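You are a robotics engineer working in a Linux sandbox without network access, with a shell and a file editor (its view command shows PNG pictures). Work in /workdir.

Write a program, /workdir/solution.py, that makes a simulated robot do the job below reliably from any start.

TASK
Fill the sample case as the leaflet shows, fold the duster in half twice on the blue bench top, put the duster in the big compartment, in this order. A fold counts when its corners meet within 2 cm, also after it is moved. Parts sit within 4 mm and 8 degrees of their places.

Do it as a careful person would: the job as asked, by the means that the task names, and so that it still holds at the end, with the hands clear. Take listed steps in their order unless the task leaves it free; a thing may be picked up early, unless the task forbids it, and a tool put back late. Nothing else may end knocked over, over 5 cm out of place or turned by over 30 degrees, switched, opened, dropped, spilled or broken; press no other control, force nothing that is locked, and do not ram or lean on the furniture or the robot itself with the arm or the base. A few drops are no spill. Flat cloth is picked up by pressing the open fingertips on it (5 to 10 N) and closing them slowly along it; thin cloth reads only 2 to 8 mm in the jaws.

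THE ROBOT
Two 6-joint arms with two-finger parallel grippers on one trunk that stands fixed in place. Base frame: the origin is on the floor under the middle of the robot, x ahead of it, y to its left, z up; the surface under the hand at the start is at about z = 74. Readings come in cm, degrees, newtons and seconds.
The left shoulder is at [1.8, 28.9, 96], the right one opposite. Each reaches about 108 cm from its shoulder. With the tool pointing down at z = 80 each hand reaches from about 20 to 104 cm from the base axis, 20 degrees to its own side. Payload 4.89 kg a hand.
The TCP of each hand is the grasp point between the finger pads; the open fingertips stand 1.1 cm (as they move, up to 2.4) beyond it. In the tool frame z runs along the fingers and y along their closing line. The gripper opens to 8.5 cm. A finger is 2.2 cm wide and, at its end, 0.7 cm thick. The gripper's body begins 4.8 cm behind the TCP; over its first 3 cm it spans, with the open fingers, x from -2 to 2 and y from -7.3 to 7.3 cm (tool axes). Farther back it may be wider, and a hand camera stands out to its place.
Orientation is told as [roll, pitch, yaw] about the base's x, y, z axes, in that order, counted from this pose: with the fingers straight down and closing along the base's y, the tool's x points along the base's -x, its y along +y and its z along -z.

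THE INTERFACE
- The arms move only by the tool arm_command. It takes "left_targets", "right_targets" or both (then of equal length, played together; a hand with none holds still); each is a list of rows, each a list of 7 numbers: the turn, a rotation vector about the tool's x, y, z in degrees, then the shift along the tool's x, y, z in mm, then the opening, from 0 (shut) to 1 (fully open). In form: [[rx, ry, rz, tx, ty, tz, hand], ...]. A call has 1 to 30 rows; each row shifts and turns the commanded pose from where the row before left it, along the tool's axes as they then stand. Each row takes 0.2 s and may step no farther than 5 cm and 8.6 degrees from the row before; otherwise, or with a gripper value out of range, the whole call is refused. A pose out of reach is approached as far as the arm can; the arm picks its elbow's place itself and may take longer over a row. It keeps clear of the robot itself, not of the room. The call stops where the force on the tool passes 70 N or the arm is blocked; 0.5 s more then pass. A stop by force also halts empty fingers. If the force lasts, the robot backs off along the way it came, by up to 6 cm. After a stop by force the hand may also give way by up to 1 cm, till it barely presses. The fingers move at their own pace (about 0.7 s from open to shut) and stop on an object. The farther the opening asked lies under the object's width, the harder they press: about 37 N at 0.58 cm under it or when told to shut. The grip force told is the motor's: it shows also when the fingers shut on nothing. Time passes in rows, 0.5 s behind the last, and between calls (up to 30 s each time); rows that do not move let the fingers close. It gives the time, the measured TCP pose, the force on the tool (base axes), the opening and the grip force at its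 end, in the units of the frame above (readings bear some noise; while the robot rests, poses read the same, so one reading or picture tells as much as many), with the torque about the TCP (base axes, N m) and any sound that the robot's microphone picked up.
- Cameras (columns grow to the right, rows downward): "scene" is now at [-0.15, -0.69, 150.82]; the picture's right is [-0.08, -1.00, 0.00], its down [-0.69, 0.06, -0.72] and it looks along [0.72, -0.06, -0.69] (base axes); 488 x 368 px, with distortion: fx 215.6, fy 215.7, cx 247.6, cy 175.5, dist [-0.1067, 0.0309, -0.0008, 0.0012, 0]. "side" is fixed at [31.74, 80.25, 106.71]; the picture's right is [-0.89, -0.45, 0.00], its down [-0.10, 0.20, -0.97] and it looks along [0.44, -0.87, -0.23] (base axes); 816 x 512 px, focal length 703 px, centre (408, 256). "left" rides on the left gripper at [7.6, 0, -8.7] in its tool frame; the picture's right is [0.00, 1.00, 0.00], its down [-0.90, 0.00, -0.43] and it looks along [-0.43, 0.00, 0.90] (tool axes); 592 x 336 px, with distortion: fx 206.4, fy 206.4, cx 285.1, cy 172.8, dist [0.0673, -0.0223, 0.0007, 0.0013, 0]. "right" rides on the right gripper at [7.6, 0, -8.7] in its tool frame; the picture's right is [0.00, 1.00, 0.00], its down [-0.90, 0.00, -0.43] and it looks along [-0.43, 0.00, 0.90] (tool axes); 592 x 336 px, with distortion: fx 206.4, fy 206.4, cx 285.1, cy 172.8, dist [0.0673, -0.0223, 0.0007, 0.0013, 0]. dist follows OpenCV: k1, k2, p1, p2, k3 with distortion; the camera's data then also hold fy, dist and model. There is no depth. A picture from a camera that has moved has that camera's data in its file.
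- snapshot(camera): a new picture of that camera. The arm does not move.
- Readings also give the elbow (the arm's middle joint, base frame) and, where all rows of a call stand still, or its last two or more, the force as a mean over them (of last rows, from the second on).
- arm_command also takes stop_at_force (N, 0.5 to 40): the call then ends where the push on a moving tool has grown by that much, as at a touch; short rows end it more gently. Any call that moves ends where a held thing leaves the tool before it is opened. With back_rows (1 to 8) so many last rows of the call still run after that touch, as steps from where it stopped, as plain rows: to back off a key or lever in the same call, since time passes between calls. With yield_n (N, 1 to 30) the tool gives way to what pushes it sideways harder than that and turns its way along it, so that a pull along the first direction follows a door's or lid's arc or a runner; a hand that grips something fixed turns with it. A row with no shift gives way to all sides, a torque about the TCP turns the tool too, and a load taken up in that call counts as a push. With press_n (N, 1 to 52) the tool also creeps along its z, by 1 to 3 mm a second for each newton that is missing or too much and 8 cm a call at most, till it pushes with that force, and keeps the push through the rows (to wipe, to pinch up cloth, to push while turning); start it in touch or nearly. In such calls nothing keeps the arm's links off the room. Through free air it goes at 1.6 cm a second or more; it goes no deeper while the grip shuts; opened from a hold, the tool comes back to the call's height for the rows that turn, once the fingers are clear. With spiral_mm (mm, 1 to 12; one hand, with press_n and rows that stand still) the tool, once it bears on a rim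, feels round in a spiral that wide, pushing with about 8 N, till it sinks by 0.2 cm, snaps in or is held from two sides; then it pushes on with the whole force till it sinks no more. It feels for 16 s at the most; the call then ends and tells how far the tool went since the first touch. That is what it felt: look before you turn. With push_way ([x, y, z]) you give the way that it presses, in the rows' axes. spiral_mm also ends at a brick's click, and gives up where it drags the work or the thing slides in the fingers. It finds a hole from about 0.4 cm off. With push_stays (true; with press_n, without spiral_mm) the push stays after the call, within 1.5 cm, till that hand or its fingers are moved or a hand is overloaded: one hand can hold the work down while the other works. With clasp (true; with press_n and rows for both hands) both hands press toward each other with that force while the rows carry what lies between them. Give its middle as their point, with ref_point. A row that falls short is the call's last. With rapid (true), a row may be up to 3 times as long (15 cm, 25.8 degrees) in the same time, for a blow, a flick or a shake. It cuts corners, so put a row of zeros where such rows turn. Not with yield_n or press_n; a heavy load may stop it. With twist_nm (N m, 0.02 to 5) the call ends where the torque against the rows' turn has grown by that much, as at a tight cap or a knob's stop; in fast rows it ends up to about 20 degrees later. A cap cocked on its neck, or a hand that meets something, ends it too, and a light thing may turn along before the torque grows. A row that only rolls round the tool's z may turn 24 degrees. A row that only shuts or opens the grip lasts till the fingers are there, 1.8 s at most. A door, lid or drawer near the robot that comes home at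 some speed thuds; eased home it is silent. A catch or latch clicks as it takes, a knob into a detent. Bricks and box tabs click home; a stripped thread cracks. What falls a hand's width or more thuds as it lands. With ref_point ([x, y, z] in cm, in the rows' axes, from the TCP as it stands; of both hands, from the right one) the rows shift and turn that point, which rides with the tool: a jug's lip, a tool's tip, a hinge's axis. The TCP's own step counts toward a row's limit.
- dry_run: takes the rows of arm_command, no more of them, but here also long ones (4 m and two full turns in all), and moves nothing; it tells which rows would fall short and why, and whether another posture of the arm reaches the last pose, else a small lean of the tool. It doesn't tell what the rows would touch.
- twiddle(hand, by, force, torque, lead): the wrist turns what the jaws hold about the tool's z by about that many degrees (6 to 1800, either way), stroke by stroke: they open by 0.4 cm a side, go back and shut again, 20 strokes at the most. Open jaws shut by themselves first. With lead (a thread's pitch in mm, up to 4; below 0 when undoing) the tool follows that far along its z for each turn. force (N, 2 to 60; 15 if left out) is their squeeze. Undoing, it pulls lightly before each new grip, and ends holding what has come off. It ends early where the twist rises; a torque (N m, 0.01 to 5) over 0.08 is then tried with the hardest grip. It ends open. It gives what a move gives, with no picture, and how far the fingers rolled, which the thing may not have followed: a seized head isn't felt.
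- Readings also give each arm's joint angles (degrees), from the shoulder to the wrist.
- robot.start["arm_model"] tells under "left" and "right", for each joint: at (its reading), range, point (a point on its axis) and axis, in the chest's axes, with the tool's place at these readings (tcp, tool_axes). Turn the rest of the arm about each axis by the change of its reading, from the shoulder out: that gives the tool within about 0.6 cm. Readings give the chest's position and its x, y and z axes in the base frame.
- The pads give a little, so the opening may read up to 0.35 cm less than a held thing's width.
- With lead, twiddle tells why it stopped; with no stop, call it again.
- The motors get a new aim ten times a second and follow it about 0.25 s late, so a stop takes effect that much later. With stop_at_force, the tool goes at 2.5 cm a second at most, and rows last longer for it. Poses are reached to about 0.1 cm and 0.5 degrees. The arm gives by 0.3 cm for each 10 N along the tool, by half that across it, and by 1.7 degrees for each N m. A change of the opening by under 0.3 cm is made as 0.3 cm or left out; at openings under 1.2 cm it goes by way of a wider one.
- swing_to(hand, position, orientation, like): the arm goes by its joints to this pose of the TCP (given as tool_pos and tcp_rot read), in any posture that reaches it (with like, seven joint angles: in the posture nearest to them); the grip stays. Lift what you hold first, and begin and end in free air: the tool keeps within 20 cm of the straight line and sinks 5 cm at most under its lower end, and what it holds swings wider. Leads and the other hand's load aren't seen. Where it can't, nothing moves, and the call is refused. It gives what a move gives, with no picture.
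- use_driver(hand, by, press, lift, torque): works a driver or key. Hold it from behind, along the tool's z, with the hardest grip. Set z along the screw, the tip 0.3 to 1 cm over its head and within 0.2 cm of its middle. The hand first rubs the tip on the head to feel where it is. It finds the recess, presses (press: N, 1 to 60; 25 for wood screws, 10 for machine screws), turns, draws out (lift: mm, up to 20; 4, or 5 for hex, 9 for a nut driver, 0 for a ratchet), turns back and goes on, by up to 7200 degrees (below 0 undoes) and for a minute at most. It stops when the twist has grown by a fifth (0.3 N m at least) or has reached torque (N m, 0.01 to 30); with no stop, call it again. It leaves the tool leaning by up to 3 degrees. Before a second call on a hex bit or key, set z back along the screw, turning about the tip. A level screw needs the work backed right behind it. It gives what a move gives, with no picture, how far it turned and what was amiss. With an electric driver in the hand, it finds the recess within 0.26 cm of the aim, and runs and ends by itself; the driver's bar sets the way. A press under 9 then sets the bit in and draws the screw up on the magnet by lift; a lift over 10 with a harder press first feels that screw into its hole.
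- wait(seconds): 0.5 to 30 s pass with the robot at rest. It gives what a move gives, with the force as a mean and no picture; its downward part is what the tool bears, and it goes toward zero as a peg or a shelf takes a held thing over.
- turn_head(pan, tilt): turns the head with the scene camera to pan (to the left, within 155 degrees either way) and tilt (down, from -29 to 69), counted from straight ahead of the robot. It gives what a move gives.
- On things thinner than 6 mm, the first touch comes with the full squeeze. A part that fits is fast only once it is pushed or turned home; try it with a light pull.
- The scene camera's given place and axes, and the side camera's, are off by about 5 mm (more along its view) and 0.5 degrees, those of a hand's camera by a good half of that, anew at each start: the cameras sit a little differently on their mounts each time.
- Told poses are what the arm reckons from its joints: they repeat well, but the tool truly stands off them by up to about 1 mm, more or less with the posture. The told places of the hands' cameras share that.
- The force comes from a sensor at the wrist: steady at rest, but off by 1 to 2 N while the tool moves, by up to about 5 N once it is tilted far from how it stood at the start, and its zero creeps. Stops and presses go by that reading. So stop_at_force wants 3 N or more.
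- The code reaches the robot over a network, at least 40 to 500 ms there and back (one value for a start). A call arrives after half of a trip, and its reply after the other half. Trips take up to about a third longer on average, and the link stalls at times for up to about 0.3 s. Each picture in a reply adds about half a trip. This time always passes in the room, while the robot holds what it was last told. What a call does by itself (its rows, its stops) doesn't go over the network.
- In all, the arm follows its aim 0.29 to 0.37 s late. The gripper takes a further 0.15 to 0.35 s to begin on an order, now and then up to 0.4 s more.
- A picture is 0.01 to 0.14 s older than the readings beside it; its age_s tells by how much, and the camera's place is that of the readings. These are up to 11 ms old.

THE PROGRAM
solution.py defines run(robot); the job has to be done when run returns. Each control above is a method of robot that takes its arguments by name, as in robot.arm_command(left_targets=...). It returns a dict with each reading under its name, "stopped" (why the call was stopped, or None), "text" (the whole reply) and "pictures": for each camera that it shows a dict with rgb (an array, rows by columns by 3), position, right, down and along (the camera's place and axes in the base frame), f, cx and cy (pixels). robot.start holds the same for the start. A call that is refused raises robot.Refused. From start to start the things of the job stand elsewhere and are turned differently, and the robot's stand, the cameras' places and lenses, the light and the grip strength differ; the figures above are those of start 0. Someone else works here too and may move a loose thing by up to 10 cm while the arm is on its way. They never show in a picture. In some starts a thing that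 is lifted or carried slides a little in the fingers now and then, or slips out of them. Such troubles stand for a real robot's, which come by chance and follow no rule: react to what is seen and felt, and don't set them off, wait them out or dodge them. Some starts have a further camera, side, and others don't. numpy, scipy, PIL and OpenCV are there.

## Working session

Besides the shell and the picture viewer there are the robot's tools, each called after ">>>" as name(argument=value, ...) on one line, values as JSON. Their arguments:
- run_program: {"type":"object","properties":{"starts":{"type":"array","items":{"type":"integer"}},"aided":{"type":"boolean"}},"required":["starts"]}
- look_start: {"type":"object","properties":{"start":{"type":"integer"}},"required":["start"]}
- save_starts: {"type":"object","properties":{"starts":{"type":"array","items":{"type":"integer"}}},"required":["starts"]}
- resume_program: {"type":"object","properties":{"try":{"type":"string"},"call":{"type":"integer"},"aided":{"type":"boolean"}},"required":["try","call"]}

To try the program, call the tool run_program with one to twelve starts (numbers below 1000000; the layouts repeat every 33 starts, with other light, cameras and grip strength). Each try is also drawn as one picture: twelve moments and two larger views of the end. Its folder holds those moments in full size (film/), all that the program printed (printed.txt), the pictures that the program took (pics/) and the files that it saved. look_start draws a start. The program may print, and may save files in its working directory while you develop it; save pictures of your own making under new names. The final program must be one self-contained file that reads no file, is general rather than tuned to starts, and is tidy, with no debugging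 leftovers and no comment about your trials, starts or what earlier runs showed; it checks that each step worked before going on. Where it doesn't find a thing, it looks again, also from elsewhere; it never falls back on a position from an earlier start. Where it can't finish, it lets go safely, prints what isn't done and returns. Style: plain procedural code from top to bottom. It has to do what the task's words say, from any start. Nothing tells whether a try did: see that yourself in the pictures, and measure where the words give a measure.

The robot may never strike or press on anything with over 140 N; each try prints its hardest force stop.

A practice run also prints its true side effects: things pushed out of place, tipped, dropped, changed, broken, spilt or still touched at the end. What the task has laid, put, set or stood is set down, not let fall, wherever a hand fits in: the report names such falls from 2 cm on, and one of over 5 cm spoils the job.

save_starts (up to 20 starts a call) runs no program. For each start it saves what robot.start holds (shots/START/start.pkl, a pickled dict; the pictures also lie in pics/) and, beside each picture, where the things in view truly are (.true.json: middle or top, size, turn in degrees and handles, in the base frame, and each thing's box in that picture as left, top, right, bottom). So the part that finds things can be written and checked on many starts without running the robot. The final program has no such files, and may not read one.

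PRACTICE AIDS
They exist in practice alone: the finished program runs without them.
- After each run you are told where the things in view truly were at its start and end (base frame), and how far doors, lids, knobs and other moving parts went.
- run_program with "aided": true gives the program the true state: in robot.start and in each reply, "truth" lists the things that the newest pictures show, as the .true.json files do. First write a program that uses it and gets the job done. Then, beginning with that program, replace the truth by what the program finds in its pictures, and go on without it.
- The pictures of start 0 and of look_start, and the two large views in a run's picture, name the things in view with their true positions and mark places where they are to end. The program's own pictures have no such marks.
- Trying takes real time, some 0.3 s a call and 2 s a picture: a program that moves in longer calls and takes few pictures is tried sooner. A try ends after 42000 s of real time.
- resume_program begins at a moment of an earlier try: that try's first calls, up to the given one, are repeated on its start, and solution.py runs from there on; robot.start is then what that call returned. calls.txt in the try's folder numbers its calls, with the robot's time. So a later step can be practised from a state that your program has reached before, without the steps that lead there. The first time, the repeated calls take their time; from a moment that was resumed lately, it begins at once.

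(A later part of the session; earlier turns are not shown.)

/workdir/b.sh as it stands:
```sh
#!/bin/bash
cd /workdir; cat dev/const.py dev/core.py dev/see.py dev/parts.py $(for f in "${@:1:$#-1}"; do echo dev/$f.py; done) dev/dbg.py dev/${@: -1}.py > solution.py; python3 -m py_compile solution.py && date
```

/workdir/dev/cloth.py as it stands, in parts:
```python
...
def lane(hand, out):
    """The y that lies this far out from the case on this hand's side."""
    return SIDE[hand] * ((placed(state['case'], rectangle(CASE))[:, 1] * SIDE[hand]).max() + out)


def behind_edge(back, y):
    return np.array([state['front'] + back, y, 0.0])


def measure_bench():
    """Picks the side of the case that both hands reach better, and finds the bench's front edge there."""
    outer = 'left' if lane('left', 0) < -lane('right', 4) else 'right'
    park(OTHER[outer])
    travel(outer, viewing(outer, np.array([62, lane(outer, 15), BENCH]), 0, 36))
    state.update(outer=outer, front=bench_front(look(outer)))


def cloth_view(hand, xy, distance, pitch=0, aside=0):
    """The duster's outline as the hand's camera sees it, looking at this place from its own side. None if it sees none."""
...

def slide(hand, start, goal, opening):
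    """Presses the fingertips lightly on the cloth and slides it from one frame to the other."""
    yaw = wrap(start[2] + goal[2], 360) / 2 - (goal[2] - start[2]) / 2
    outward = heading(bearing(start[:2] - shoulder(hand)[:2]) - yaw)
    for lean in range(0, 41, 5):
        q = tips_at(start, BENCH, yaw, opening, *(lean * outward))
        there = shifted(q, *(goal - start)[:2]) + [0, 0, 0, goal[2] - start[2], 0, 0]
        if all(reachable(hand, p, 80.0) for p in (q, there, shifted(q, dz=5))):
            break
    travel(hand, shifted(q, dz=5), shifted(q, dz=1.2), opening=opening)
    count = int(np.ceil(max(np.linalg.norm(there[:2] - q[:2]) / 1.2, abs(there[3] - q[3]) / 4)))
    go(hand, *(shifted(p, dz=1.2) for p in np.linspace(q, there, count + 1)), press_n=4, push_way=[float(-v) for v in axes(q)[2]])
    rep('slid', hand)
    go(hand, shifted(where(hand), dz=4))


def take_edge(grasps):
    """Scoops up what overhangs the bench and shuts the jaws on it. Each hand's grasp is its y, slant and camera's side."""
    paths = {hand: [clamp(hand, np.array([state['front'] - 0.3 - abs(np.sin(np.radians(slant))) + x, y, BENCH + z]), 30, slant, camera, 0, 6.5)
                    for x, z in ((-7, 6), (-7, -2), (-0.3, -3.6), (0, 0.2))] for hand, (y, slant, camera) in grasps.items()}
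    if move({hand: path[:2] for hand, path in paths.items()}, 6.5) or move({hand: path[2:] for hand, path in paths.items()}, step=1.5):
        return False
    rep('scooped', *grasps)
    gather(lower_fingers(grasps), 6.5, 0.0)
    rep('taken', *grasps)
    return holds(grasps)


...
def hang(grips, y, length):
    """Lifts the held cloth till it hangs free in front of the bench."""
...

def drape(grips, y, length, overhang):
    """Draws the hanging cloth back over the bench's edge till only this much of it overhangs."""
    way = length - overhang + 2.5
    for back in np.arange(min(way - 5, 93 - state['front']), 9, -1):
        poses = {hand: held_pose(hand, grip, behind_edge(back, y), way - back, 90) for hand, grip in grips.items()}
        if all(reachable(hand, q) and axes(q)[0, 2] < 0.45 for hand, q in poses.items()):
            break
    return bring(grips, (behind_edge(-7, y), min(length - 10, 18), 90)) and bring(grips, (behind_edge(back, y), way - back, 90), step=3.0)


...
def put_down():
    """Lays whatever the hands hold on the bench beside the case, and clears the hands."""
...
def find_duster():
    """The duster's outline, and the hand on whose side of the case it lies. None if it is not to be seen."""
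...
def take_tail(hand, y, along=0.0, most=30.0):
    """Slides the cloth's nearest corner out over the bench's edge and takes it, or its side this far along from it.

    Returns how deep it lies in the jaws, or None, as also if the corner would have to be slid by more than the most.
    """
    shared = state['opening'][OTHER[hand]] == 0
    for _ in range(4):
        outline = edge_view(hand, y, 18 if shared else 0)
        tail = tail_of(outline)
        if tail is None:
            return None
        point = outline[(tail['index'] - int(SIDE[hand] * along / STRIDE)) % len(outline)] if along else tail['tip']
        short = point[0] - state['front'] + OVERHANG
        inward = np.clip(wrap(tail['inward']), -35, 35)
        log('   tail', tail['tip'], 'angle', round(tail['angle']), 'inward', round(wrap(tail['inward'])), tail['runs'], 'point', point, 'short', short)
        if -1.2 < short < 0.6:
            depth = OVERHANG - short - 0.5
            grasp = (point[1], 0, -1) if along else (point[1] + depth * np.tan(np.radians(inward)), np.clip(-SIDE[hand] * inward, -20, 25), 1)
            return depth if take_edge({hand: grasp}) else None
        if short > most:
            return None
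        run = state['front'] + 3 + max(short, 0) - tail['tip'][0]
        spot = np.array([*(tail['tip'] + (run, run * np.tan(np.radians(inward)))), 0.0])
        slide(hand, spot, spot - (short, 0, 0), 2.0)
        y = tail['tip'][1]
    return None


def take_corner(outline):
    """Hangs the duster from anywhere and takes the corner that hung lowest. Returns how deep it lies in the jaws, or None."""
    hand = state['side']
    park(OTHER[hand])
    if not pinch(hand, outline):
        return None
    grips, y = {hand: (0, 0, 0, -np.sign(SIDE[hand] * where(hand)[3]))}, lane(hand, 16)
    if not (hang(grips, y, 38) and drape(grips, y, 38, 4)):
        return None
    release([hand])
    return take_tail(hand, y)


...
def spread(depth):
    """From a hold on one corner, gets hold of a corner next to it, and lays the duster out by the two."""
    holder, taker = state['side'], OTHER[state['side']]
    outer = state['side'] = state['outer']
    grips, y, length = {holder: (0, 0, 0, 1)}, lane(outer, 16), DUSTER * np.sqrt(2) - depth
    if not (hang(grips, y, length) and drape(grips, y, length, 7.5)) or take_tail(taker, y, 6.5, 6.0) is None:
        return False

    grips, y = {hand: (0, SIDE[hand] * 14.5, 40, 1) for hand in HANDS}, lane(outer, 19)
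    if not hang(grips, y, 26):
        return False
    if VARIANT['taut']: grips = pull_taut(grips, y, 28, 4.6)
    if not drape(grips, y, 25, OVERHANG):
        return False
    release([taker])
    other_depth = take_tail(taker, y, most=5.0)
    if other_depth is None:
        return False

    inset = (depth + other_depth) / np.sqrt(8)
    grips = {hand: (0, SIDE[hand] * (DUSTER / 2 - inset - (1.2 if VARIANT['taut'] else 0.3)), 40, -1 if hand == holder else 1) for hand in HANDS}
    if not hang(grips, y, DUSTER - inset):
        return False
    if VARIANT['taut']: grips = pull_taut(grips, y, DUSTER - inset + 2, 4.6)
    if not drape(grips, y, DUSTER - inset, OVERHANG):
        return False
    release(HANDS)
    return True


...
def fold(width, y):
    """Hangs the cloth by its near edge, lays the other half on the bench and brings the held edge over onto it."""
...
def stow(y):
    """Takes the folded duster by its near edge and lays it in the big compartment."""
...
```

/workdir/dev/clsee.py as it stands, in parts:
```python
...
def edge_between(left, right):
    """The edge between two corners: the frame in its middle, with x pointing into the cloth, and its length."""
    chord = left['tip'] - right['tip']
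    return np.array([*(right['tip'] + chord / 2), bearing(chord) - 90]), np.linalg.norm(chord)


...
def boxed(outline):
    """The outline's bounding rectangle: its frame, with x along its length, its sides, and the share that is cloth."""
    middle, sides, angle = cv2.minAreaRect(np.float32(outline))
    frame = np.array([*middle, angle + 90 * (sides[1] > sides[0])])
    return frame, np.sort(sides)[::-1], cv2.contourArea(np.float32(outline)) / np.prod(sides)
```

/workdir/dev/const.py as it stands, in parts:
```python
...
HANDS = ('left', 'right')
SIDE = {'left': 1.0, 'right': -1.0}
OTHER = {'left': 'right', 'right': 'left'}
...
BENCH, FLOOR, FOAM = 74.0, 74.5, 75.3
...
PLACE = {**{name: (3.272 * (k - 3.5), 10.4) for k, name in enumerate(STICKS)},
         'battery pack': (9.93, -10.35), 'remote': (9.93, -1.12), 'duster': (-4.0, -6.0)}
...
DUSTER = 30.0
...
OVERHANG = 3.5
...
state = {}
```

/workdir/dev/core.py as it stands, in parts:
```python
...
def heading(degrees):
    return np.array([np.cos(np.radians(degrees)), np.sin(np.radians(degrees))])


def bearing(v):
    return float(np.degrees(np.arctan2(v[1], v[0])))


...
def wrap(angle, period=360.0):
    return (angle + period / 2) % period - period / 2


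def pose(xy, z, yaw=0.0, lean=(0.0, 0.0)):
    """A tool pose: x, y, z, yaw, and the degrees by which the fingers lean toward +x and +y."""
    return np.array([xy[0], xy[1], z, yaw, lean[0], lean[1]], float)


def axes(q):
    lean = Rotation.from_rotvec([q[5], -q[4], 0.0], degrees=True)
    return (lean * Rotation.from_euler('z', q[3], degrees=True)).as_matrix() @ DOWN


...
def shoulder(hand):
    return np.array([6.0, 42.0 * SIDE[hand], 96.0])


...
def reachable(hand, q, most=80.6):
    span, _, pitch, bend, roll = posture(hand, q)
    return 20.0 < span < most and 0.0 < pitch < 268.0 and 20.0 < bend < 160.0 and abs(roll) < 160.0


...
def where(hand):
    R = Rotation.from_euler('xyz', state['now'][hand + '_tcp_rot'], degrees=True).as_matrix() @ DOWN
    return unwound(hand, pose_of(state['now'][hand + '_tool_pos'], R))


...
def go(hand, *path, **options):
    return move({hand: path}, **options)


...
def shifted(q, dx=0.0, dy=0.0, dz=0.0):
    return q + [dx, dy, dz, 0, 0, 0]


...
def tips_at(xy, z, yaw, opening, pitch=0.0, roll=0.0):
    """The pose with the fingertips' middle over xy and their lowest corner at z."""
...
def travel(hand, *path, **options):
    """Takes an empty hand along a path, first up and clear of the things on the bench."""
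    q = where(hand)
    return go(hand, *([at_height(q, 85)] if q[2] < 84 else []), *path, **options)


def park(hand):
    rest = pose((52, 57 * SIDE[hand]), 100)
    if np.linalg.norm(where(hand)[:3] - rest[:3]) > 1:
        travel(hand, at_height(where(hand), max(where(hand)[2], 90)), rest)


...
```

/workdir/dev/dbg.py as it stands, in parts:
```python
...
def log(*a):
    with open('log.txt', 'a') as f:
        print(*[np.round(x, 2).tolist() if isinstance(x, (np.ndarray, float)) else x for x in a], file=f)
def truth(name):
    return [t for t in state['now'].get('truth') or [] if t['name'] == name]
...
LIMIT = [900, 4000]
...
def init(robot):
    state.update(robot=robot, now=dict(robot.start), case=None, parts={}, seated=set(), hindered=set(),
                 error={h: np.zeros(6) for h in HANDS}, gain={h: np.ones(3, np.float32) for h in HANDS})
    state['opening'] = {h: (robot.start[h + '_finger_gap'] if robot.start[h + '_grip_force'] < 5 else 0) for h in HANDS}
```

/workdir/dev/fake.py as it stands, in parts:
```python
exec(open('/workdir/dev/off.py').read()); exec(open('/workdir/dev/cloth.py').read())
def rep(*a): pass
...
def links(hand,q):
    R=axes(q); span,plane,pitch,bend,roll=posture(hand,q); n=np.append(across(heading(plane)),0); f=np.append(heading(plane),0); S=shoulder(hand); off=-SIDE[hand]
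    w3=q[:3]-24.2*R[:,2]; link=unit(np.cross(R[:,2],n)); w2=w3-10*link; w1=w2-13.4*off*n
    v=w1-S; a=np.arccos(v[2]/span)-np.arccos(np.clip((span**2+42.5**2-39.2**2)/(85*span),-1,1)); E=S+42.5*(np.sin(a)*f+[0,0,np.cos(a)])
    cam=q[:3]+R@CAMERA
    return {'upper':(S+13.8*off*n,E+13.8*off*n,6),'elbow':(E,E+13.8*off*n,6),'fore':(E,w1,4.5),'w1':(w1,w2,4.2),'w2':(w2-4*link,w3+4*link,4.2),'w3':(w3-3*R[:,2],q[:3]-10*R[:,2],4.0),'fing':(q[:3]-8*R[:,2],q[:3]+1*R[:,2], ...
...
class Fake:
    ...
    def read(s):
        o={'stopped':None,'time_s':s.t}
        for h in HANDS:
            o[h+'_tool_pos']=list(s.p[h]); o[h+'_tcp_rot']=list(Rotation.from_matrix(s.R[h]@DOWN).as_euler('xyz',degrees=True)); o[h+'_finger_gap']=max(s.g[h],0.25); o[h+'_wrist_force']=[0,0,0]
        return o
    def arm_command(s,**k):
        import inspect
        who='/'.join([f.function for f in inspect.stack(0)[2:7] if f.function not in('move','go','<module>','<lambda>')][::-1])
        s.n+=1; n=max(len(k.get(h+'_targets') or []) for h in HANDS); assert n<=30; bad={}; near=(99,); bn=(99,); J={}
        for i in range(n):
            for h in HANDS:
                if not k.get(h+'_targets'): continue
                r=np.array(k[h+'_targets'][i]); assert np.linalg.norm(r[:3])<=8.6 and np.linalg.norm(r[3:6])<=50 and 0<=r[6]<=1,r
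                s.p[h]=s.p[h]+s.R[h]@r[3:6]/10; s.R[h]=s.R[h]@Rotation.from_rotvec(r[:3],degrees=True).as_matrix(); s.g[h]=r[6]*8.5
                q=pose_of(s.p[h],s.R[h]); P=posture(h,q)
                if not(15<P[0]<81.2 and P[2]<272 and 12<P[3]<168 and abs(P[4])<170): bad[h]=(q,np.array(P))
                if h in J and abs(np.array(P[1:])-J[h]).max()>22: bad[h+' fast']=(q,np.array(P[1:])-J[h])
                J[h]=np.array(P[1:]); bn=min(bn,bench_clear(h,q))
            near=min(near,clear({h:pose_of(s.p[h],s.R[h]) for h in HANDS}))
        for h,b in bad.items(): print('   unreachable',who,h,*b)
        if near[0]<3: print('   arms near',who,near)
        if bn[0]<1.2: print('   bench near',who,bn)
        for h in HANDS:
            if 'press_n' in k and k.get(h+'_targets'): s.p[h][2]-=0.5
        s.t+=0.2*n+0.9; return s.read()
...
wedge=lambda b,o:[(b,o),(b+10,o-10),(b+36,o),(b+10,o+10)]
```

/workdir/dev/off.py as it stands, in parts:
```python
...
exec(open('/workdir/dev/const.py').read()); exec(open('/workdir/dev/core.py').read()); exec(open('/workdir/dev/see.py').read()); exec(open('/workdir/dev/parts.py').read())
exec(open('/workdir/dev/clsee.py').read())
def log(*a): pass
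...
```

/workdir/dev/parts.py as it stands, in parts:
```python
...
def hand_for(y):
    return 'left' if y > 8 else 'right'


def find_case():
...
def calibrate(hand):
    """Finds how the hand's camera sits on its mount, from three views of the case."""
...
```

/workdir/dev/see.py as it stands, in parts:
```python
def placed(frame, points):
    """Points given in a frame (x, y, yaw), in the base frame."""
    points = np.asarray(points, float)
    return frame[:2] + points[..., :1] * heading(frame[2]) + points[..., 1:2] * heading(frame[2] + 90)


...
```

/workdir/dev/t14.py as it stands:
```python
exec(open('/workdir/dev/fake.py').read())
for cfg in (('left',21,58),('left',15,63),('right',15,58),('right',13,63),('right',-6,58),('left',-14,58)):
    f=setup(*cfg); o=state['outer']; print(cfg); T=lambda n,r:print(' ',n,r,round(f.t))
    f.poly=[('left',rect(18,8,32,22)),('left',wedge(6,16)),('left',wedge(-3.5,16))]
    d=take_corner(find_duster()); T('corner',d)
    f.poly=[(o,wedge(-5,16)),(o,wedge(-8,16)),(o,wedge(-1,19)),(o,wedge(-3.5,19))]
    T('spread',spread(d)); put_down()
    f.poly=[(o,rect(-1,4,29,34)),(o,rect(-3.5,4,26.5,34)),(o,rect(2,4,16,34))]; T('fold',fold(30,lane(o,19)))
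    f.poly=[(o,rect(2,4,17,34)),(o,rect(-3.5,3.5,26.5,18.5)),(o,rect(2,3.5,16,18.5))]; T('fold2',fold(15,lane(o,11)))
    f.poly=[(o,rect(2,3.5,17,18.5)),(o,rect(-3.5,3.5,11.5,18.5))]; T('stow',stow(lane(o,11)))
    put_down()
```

```bash
cd /workdir; python3 - <<'E'
s=open('dev/clsee.py').read()
s=s.replace("bearing(chord) - 90])","wrap(bearing(chord) - 90)])"); open('dev/clsee.py','w').write(s)
s=open('dev/cloth.py').read()
old=s[s.index('def slide('):s.index('def take_edge')]
s=s.replace(old,'''def slide(hand, start, goal, opening, least=0):
    """Presses the fingertips lightly on the cloth and slides it from one frame to the other."""
    outward = heading(bearing(start[:2] - shoulder(hand)[:2]) - start[2])
    change = np.array([*(goal - start)[:2], 0, goal[2] - start[2], 0, 0])
    for lean in range(least, 41, 5):
        q = shifted(tips_at(start, BENCH, start[2], opening, *(lean * outward)), dz=1.0)
        if all(reachable(hand, p, 80.0) for p in (q, q + change, shifted(q, dz=4))):
            break
    travel(hand, shifted(q, dz=4), q, opening=opening)
    shares = np.linspace(0, 1, int(max(np.linalg.norm(change[:2]) / 1.2, abs(change[3]) / 4)) + 2)
    go(hand, *(shifted(q + share * change, dx=np.sin(np.pi * share) * abs(change[3]) / 25) for share in shares),
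       press_n=4, push_way=[float(-v) for v in axes(q)[2]])
    rep('slid', hand)
    go(hand, shifted(where(hand), dz=4))


''')
s=s.replace('''def drape(grips, y, length, overhang):''','''def drape(grips, y, length, overhang, most=19):''').replace("np.arange(min(way - 5, 93 - state['front']), 9, -1)","np.arange(min(way - 5, most), 9, -1)")
s=s.replace("drape(grips, y, 38, 4))","drape(grips, y, 38, 4, 93 - state['front']))")
s=s.replace('''        run = state['front'] + 3''','''        if shared and short < 0:
            go(OTHER[hand], shifted(where(OTHER[hand]), dz=-short), step=2.0)
            continue
        run = state['front'] + 3''').replace("spot - (short, 0, 0), 2.0)","spot - (short, 0, 0), 2.0, 30 if shared else 0)")
s=s.replace("grasp = (point[1], 0, -1) if along else (point[1] + depth * np.tan(np.radians(inward)), np.clip(-SIDE[hand] * inward, -20, 25), 1)",
"slant = 20 if shared else np.clip(-SIDE[hand] * inward, -20, 25)\n            grasp = (point[1], slant, -1) if along else (point[1] + depth * np.tan(np.radians(inward)), slant, 1)")
s=s.replace("drape(grips, y, 25, OVERHANG)","drape(grips, y, 25, OVERHANG + 1)")
open('dev/cloth.py','w').write(s)
s=open('dev/fake.py').read()
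s=s.replace("if h in J and abs(np.array(P[1:])-J[h]).max()>22","if h in J and abs(np.array(P[1:])-J[h]).max()>30").replace("print('   arms near',who,near)","print('   arms near',who,near,len(s.poly),s.p['left'],s.p['right'])")
open('dev/fake.py','w').write(s)
s=open('dev/t14.py').read().replace("lane(o,11)","lane(o,13)").replace("3.5,26.5,18.5","5.5,26.5,20.5").replace("2,3.5,16,18.5","2,5.5,16,20.5").replace("2,3.5,17,18.5","2,5.5,17,20.5").replace("-3.5,3.5,11.5,18.5","-3.5,5.5,11.5,20.5")
s=s.replace("(o,wedge(-3.5,19))]","(o,wedge(-3.5,19)),(o,wedge(-3.5,19))]")
open('dev/t14.py','w').write(s)
E
python3 dev/t14.py; python3 - <<'E'
exec(open('/workdir/dev/fake.py').read())
print(links('left',pose((54.68,12.4),104.4)))
E
```

```text
('left', 21, 58)
  corner 2.9432424407974267 47
   arms near spread/take_tail/take_edge (np.float64(1.2), 'upper', 'w3') 1 [76.   58.08 80.84] [50.54 39.4  75.65]
  spread True 136
  fold True 184
  fold2 True 237
  stow True 277
('left', 15, 63)
  corner 2.835361336895204 47
  spread True 135
  fold True 183
  fold2 True 236
  stow True 280
('right', 15, 58)
  corner 2.9432424407974125 47
   arms near take_tail/slide/travel (np.float64(0.2), 'w3', 'w2') 4 [ 66.69 -31.   100.49] [ 63.03 -31.26  77.79]
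   arms near spread/take_tail/slide (np.float64(2.7), 'w3', 'w2') 4 [ 66.69 -31.   100.49] [ 59.81 -31.26  77.79]
   arms near edge_view/cloth_view/travel (np.float64(1.1), 'w3', 'w2') 4 [ 66.69 -31.   100.49] [ 52.02 -48.95  96.08]
  spread True 134
  fold True 182
  fold2 True 235
  stow True 275
('right', 13, 63)
  corner 2.8353613368951898 47
   arms near take_tail/slide/travel (np.float64(0.7), 'w3', 'w2') 4 [ 71.7  -28.79 100.59] [ 67.94 -29.23  77.8 ]
   arms near edge_view/cloth_view/travel (np.float64(1.6), 'w3', 'w2') 4 [ 71.7  -28.79 100.59] [ 57.02 -47.    96.08]
  spread True 135
  fold True 183
  fold2 True 235
  stow True 275
('right', -6, 58)
  corner 2.9432424407974196 47
  spread True 136
  fold True 184
  fold2 True 236
  stow True 279
('left', -14, 58)
  corner 2.9432424407974196 48
  spread True 135
  fold True 183
  fold2 True 234
  stow True 278
{'upper': (array([ 1.8 , 28.85, 96.  ]), array([  8.75,  26.64, 137.87]), 6), 'elbow': (array([ 12.94,  39.78, 137.87]), array([  8.75,  26.64, 137.87]), 6), 'fore': (array([ 12.94,  39.78, 137.87]), array([ 49.23,  28.21, 128.6 ]), 4.5), 'w1': (array([ 49.23,  28.21, 128.6 ]), array([ 45.15,  15.44, 128.6 ]), 4.2), 'w2': (array([ 41.34,  16.66, 128.6 ]), array([ 58.49,  11.18, 128.6 ]), 4.2), 'w3': (array([ 54.68,  12.4 , 131.6 ]), array([ 54.68,  12.4 , 114.4 ]), 4.0), 'fing': (array([ 54.68,  12.4 , 112.4 ]), array([ 54.68,  12.4 , 103.4 ]), 1.8), 'cam': (array([ 47.08,  10.4 , 113.1 ]), array([ 47.08,  14.4 , 113.1 ]), 2.2)}
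```

```bash
cd /workdir; python3 - <<'E'
s=open('dev/cloth.py').read()
s=s.replace("slant = 20 if shared else np.clip(-SIDE[hand] * inward, -20, 25)","slant = (10 if hand == state['outer'] else 28) if shared else np.clip(-SIDE[hand] * inward, -20, 25)")
s=s.replace("grips, y, length = {holder: (0, 0, 0, 1)}, lane(outer, 16), DUSTER * np.sqrt(2) - depth\n    if not (hang(grips, y, length) and drape",
 "grips, y, length = {holder: (0, 0, 0 if holder == outer else 35, 1)}, lane(outer, 15), DUSTER * np.sqrt(2) - depth\n    if not (hang({holder: (0, 0, 0, 1)}, y, length) and drape")
s=s.replace("axes(q)[0, 2] < 0.45","axes(q)[0, 2] < 0.5")
open('dev/cloth.py','w').write(s)
E
python3 dev/t14.py
cat > dev/m3.py <<'E'

VARIANT = {}
def box_check(y, want):
    park(OTHER[state['outer']])
    outline = cloth_view(state['outer'], behind_edge(7, y), 34)
    log('== box', *(boxed(outline) if outline is not None else [None]))
    return outline is not None and abs(boxed(outline)[1] - want).max() < 3.5

def second_half():
    outer = state['outer']
    box_check(lane(outer, 19), (30, 15))
    ok = fold(15, lane(outer, 13)); log('== fold2', ok)
    if not ok: return
    box_check(lane(outer, 13), (15, 15))
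    ok = stow(lane(outer, 13)); log('== stow', ok)
    if not ok: return
    hand = hand_for(state['case'][1] + 8)
    park(OTHER[hand])
    cloth_view(hand, placed(state['case'], PLACE['duster']), 30)

def run(robot):
    init(robot)
    t0 = robot.start['time_s']
    LIMIT[:] = t0 + 300, 3600
    state['side'] = 'left'
    s = int(os.getcwd().split('start')[-1])
    k = [2, 4, 6, 7, 8, 9, 10, 16, 17, 18, 20, 25].index(s)
    VARIANT['taut'] = k % 2
    try:
        find_case()
        for hand in HANDS:
            calibrate(hand)
        measure_bench()
        log('zone', state['outer'], lane(state['outer'], 0), state['front'], [t['top'] for t in truth('blue bench top')], VARIANT)
        if t0 > 100:
            return second_half()
        for attempt in range(3):
            put_down()
            outline = find_duster()
            log('== attempt', attempt)
            if outline is None: return
            depth = take_corner(outline); log('== corner', depth)
            if depth is None: continue
            ok = spread(depth); log('== spread', ok)
            if not ok: continue
            ok = fold(30, lane(state['outer'], 19)); log('== fold1', ok)
            if ok:
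                return second_half()
    except OutOfTime:
        log('out of time')
E
./b.sh clsee cloth m3; grep -n "" runs/010_start16/calls.txt | sed -n 100,112p | cut -c1-150
```

```text
('left', 21, 58)
  corner 2.943242440797434 47
  spread True 135
  fold True 183
  fold2 True 237
  stow True 277
('left', 15, 63)
  corner 2.835361336895204 47
  spread True 135
  fold True 183
  fold2 True 236
  stow True 280
('right', 15, 58)
  corner 2.9432424407974125 47
  spread True 135
  fold True 183
  fold2 True 236
  stow True 276
('right', 13, 63)
  corner 2.835361336895218 47
  spread True 135
  fold True 183
  fold2 True 236
  stow True 276
('right', -6, 58)
  corner 2.9432424407974196 47
  spread True 136
  fold True 184
  fold2 True 235
  stow True 278
('left', -14, 58)
  corner 2.9432424407974196 48
  spread True 135
  fold True 183
  fold2 True 234
  stow True 278
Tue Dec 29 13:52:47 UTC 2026
100:100 224.3 s arm_command
101:101 228.1 s arm_command
102:102 228.2 s snapshot
103:103 228.4 s snapshot
104:104 231.0 s arm_command
105:105 233.9 s arm_command
106:106 235.1 s arm_command
107:107 239.0 s arm_command
108:108 241.0 s arm_command
109:109 241.0 s snapshot
110:110 243.0 s arm_command
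111:111 243.9 s arm_command
112:112 247.1 s arm_command
```

```bash
cd /workdir; sed -i 's/LIMIT\[:\] = t0 + 300, 3600/LIMIT[:] = (t0 + 300, 6000) if t0 > 100 else (200, 2400)/' dev/m3.py; ./b.sh clsee cloth m3
```

```text
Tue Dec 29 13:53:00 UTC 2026
```

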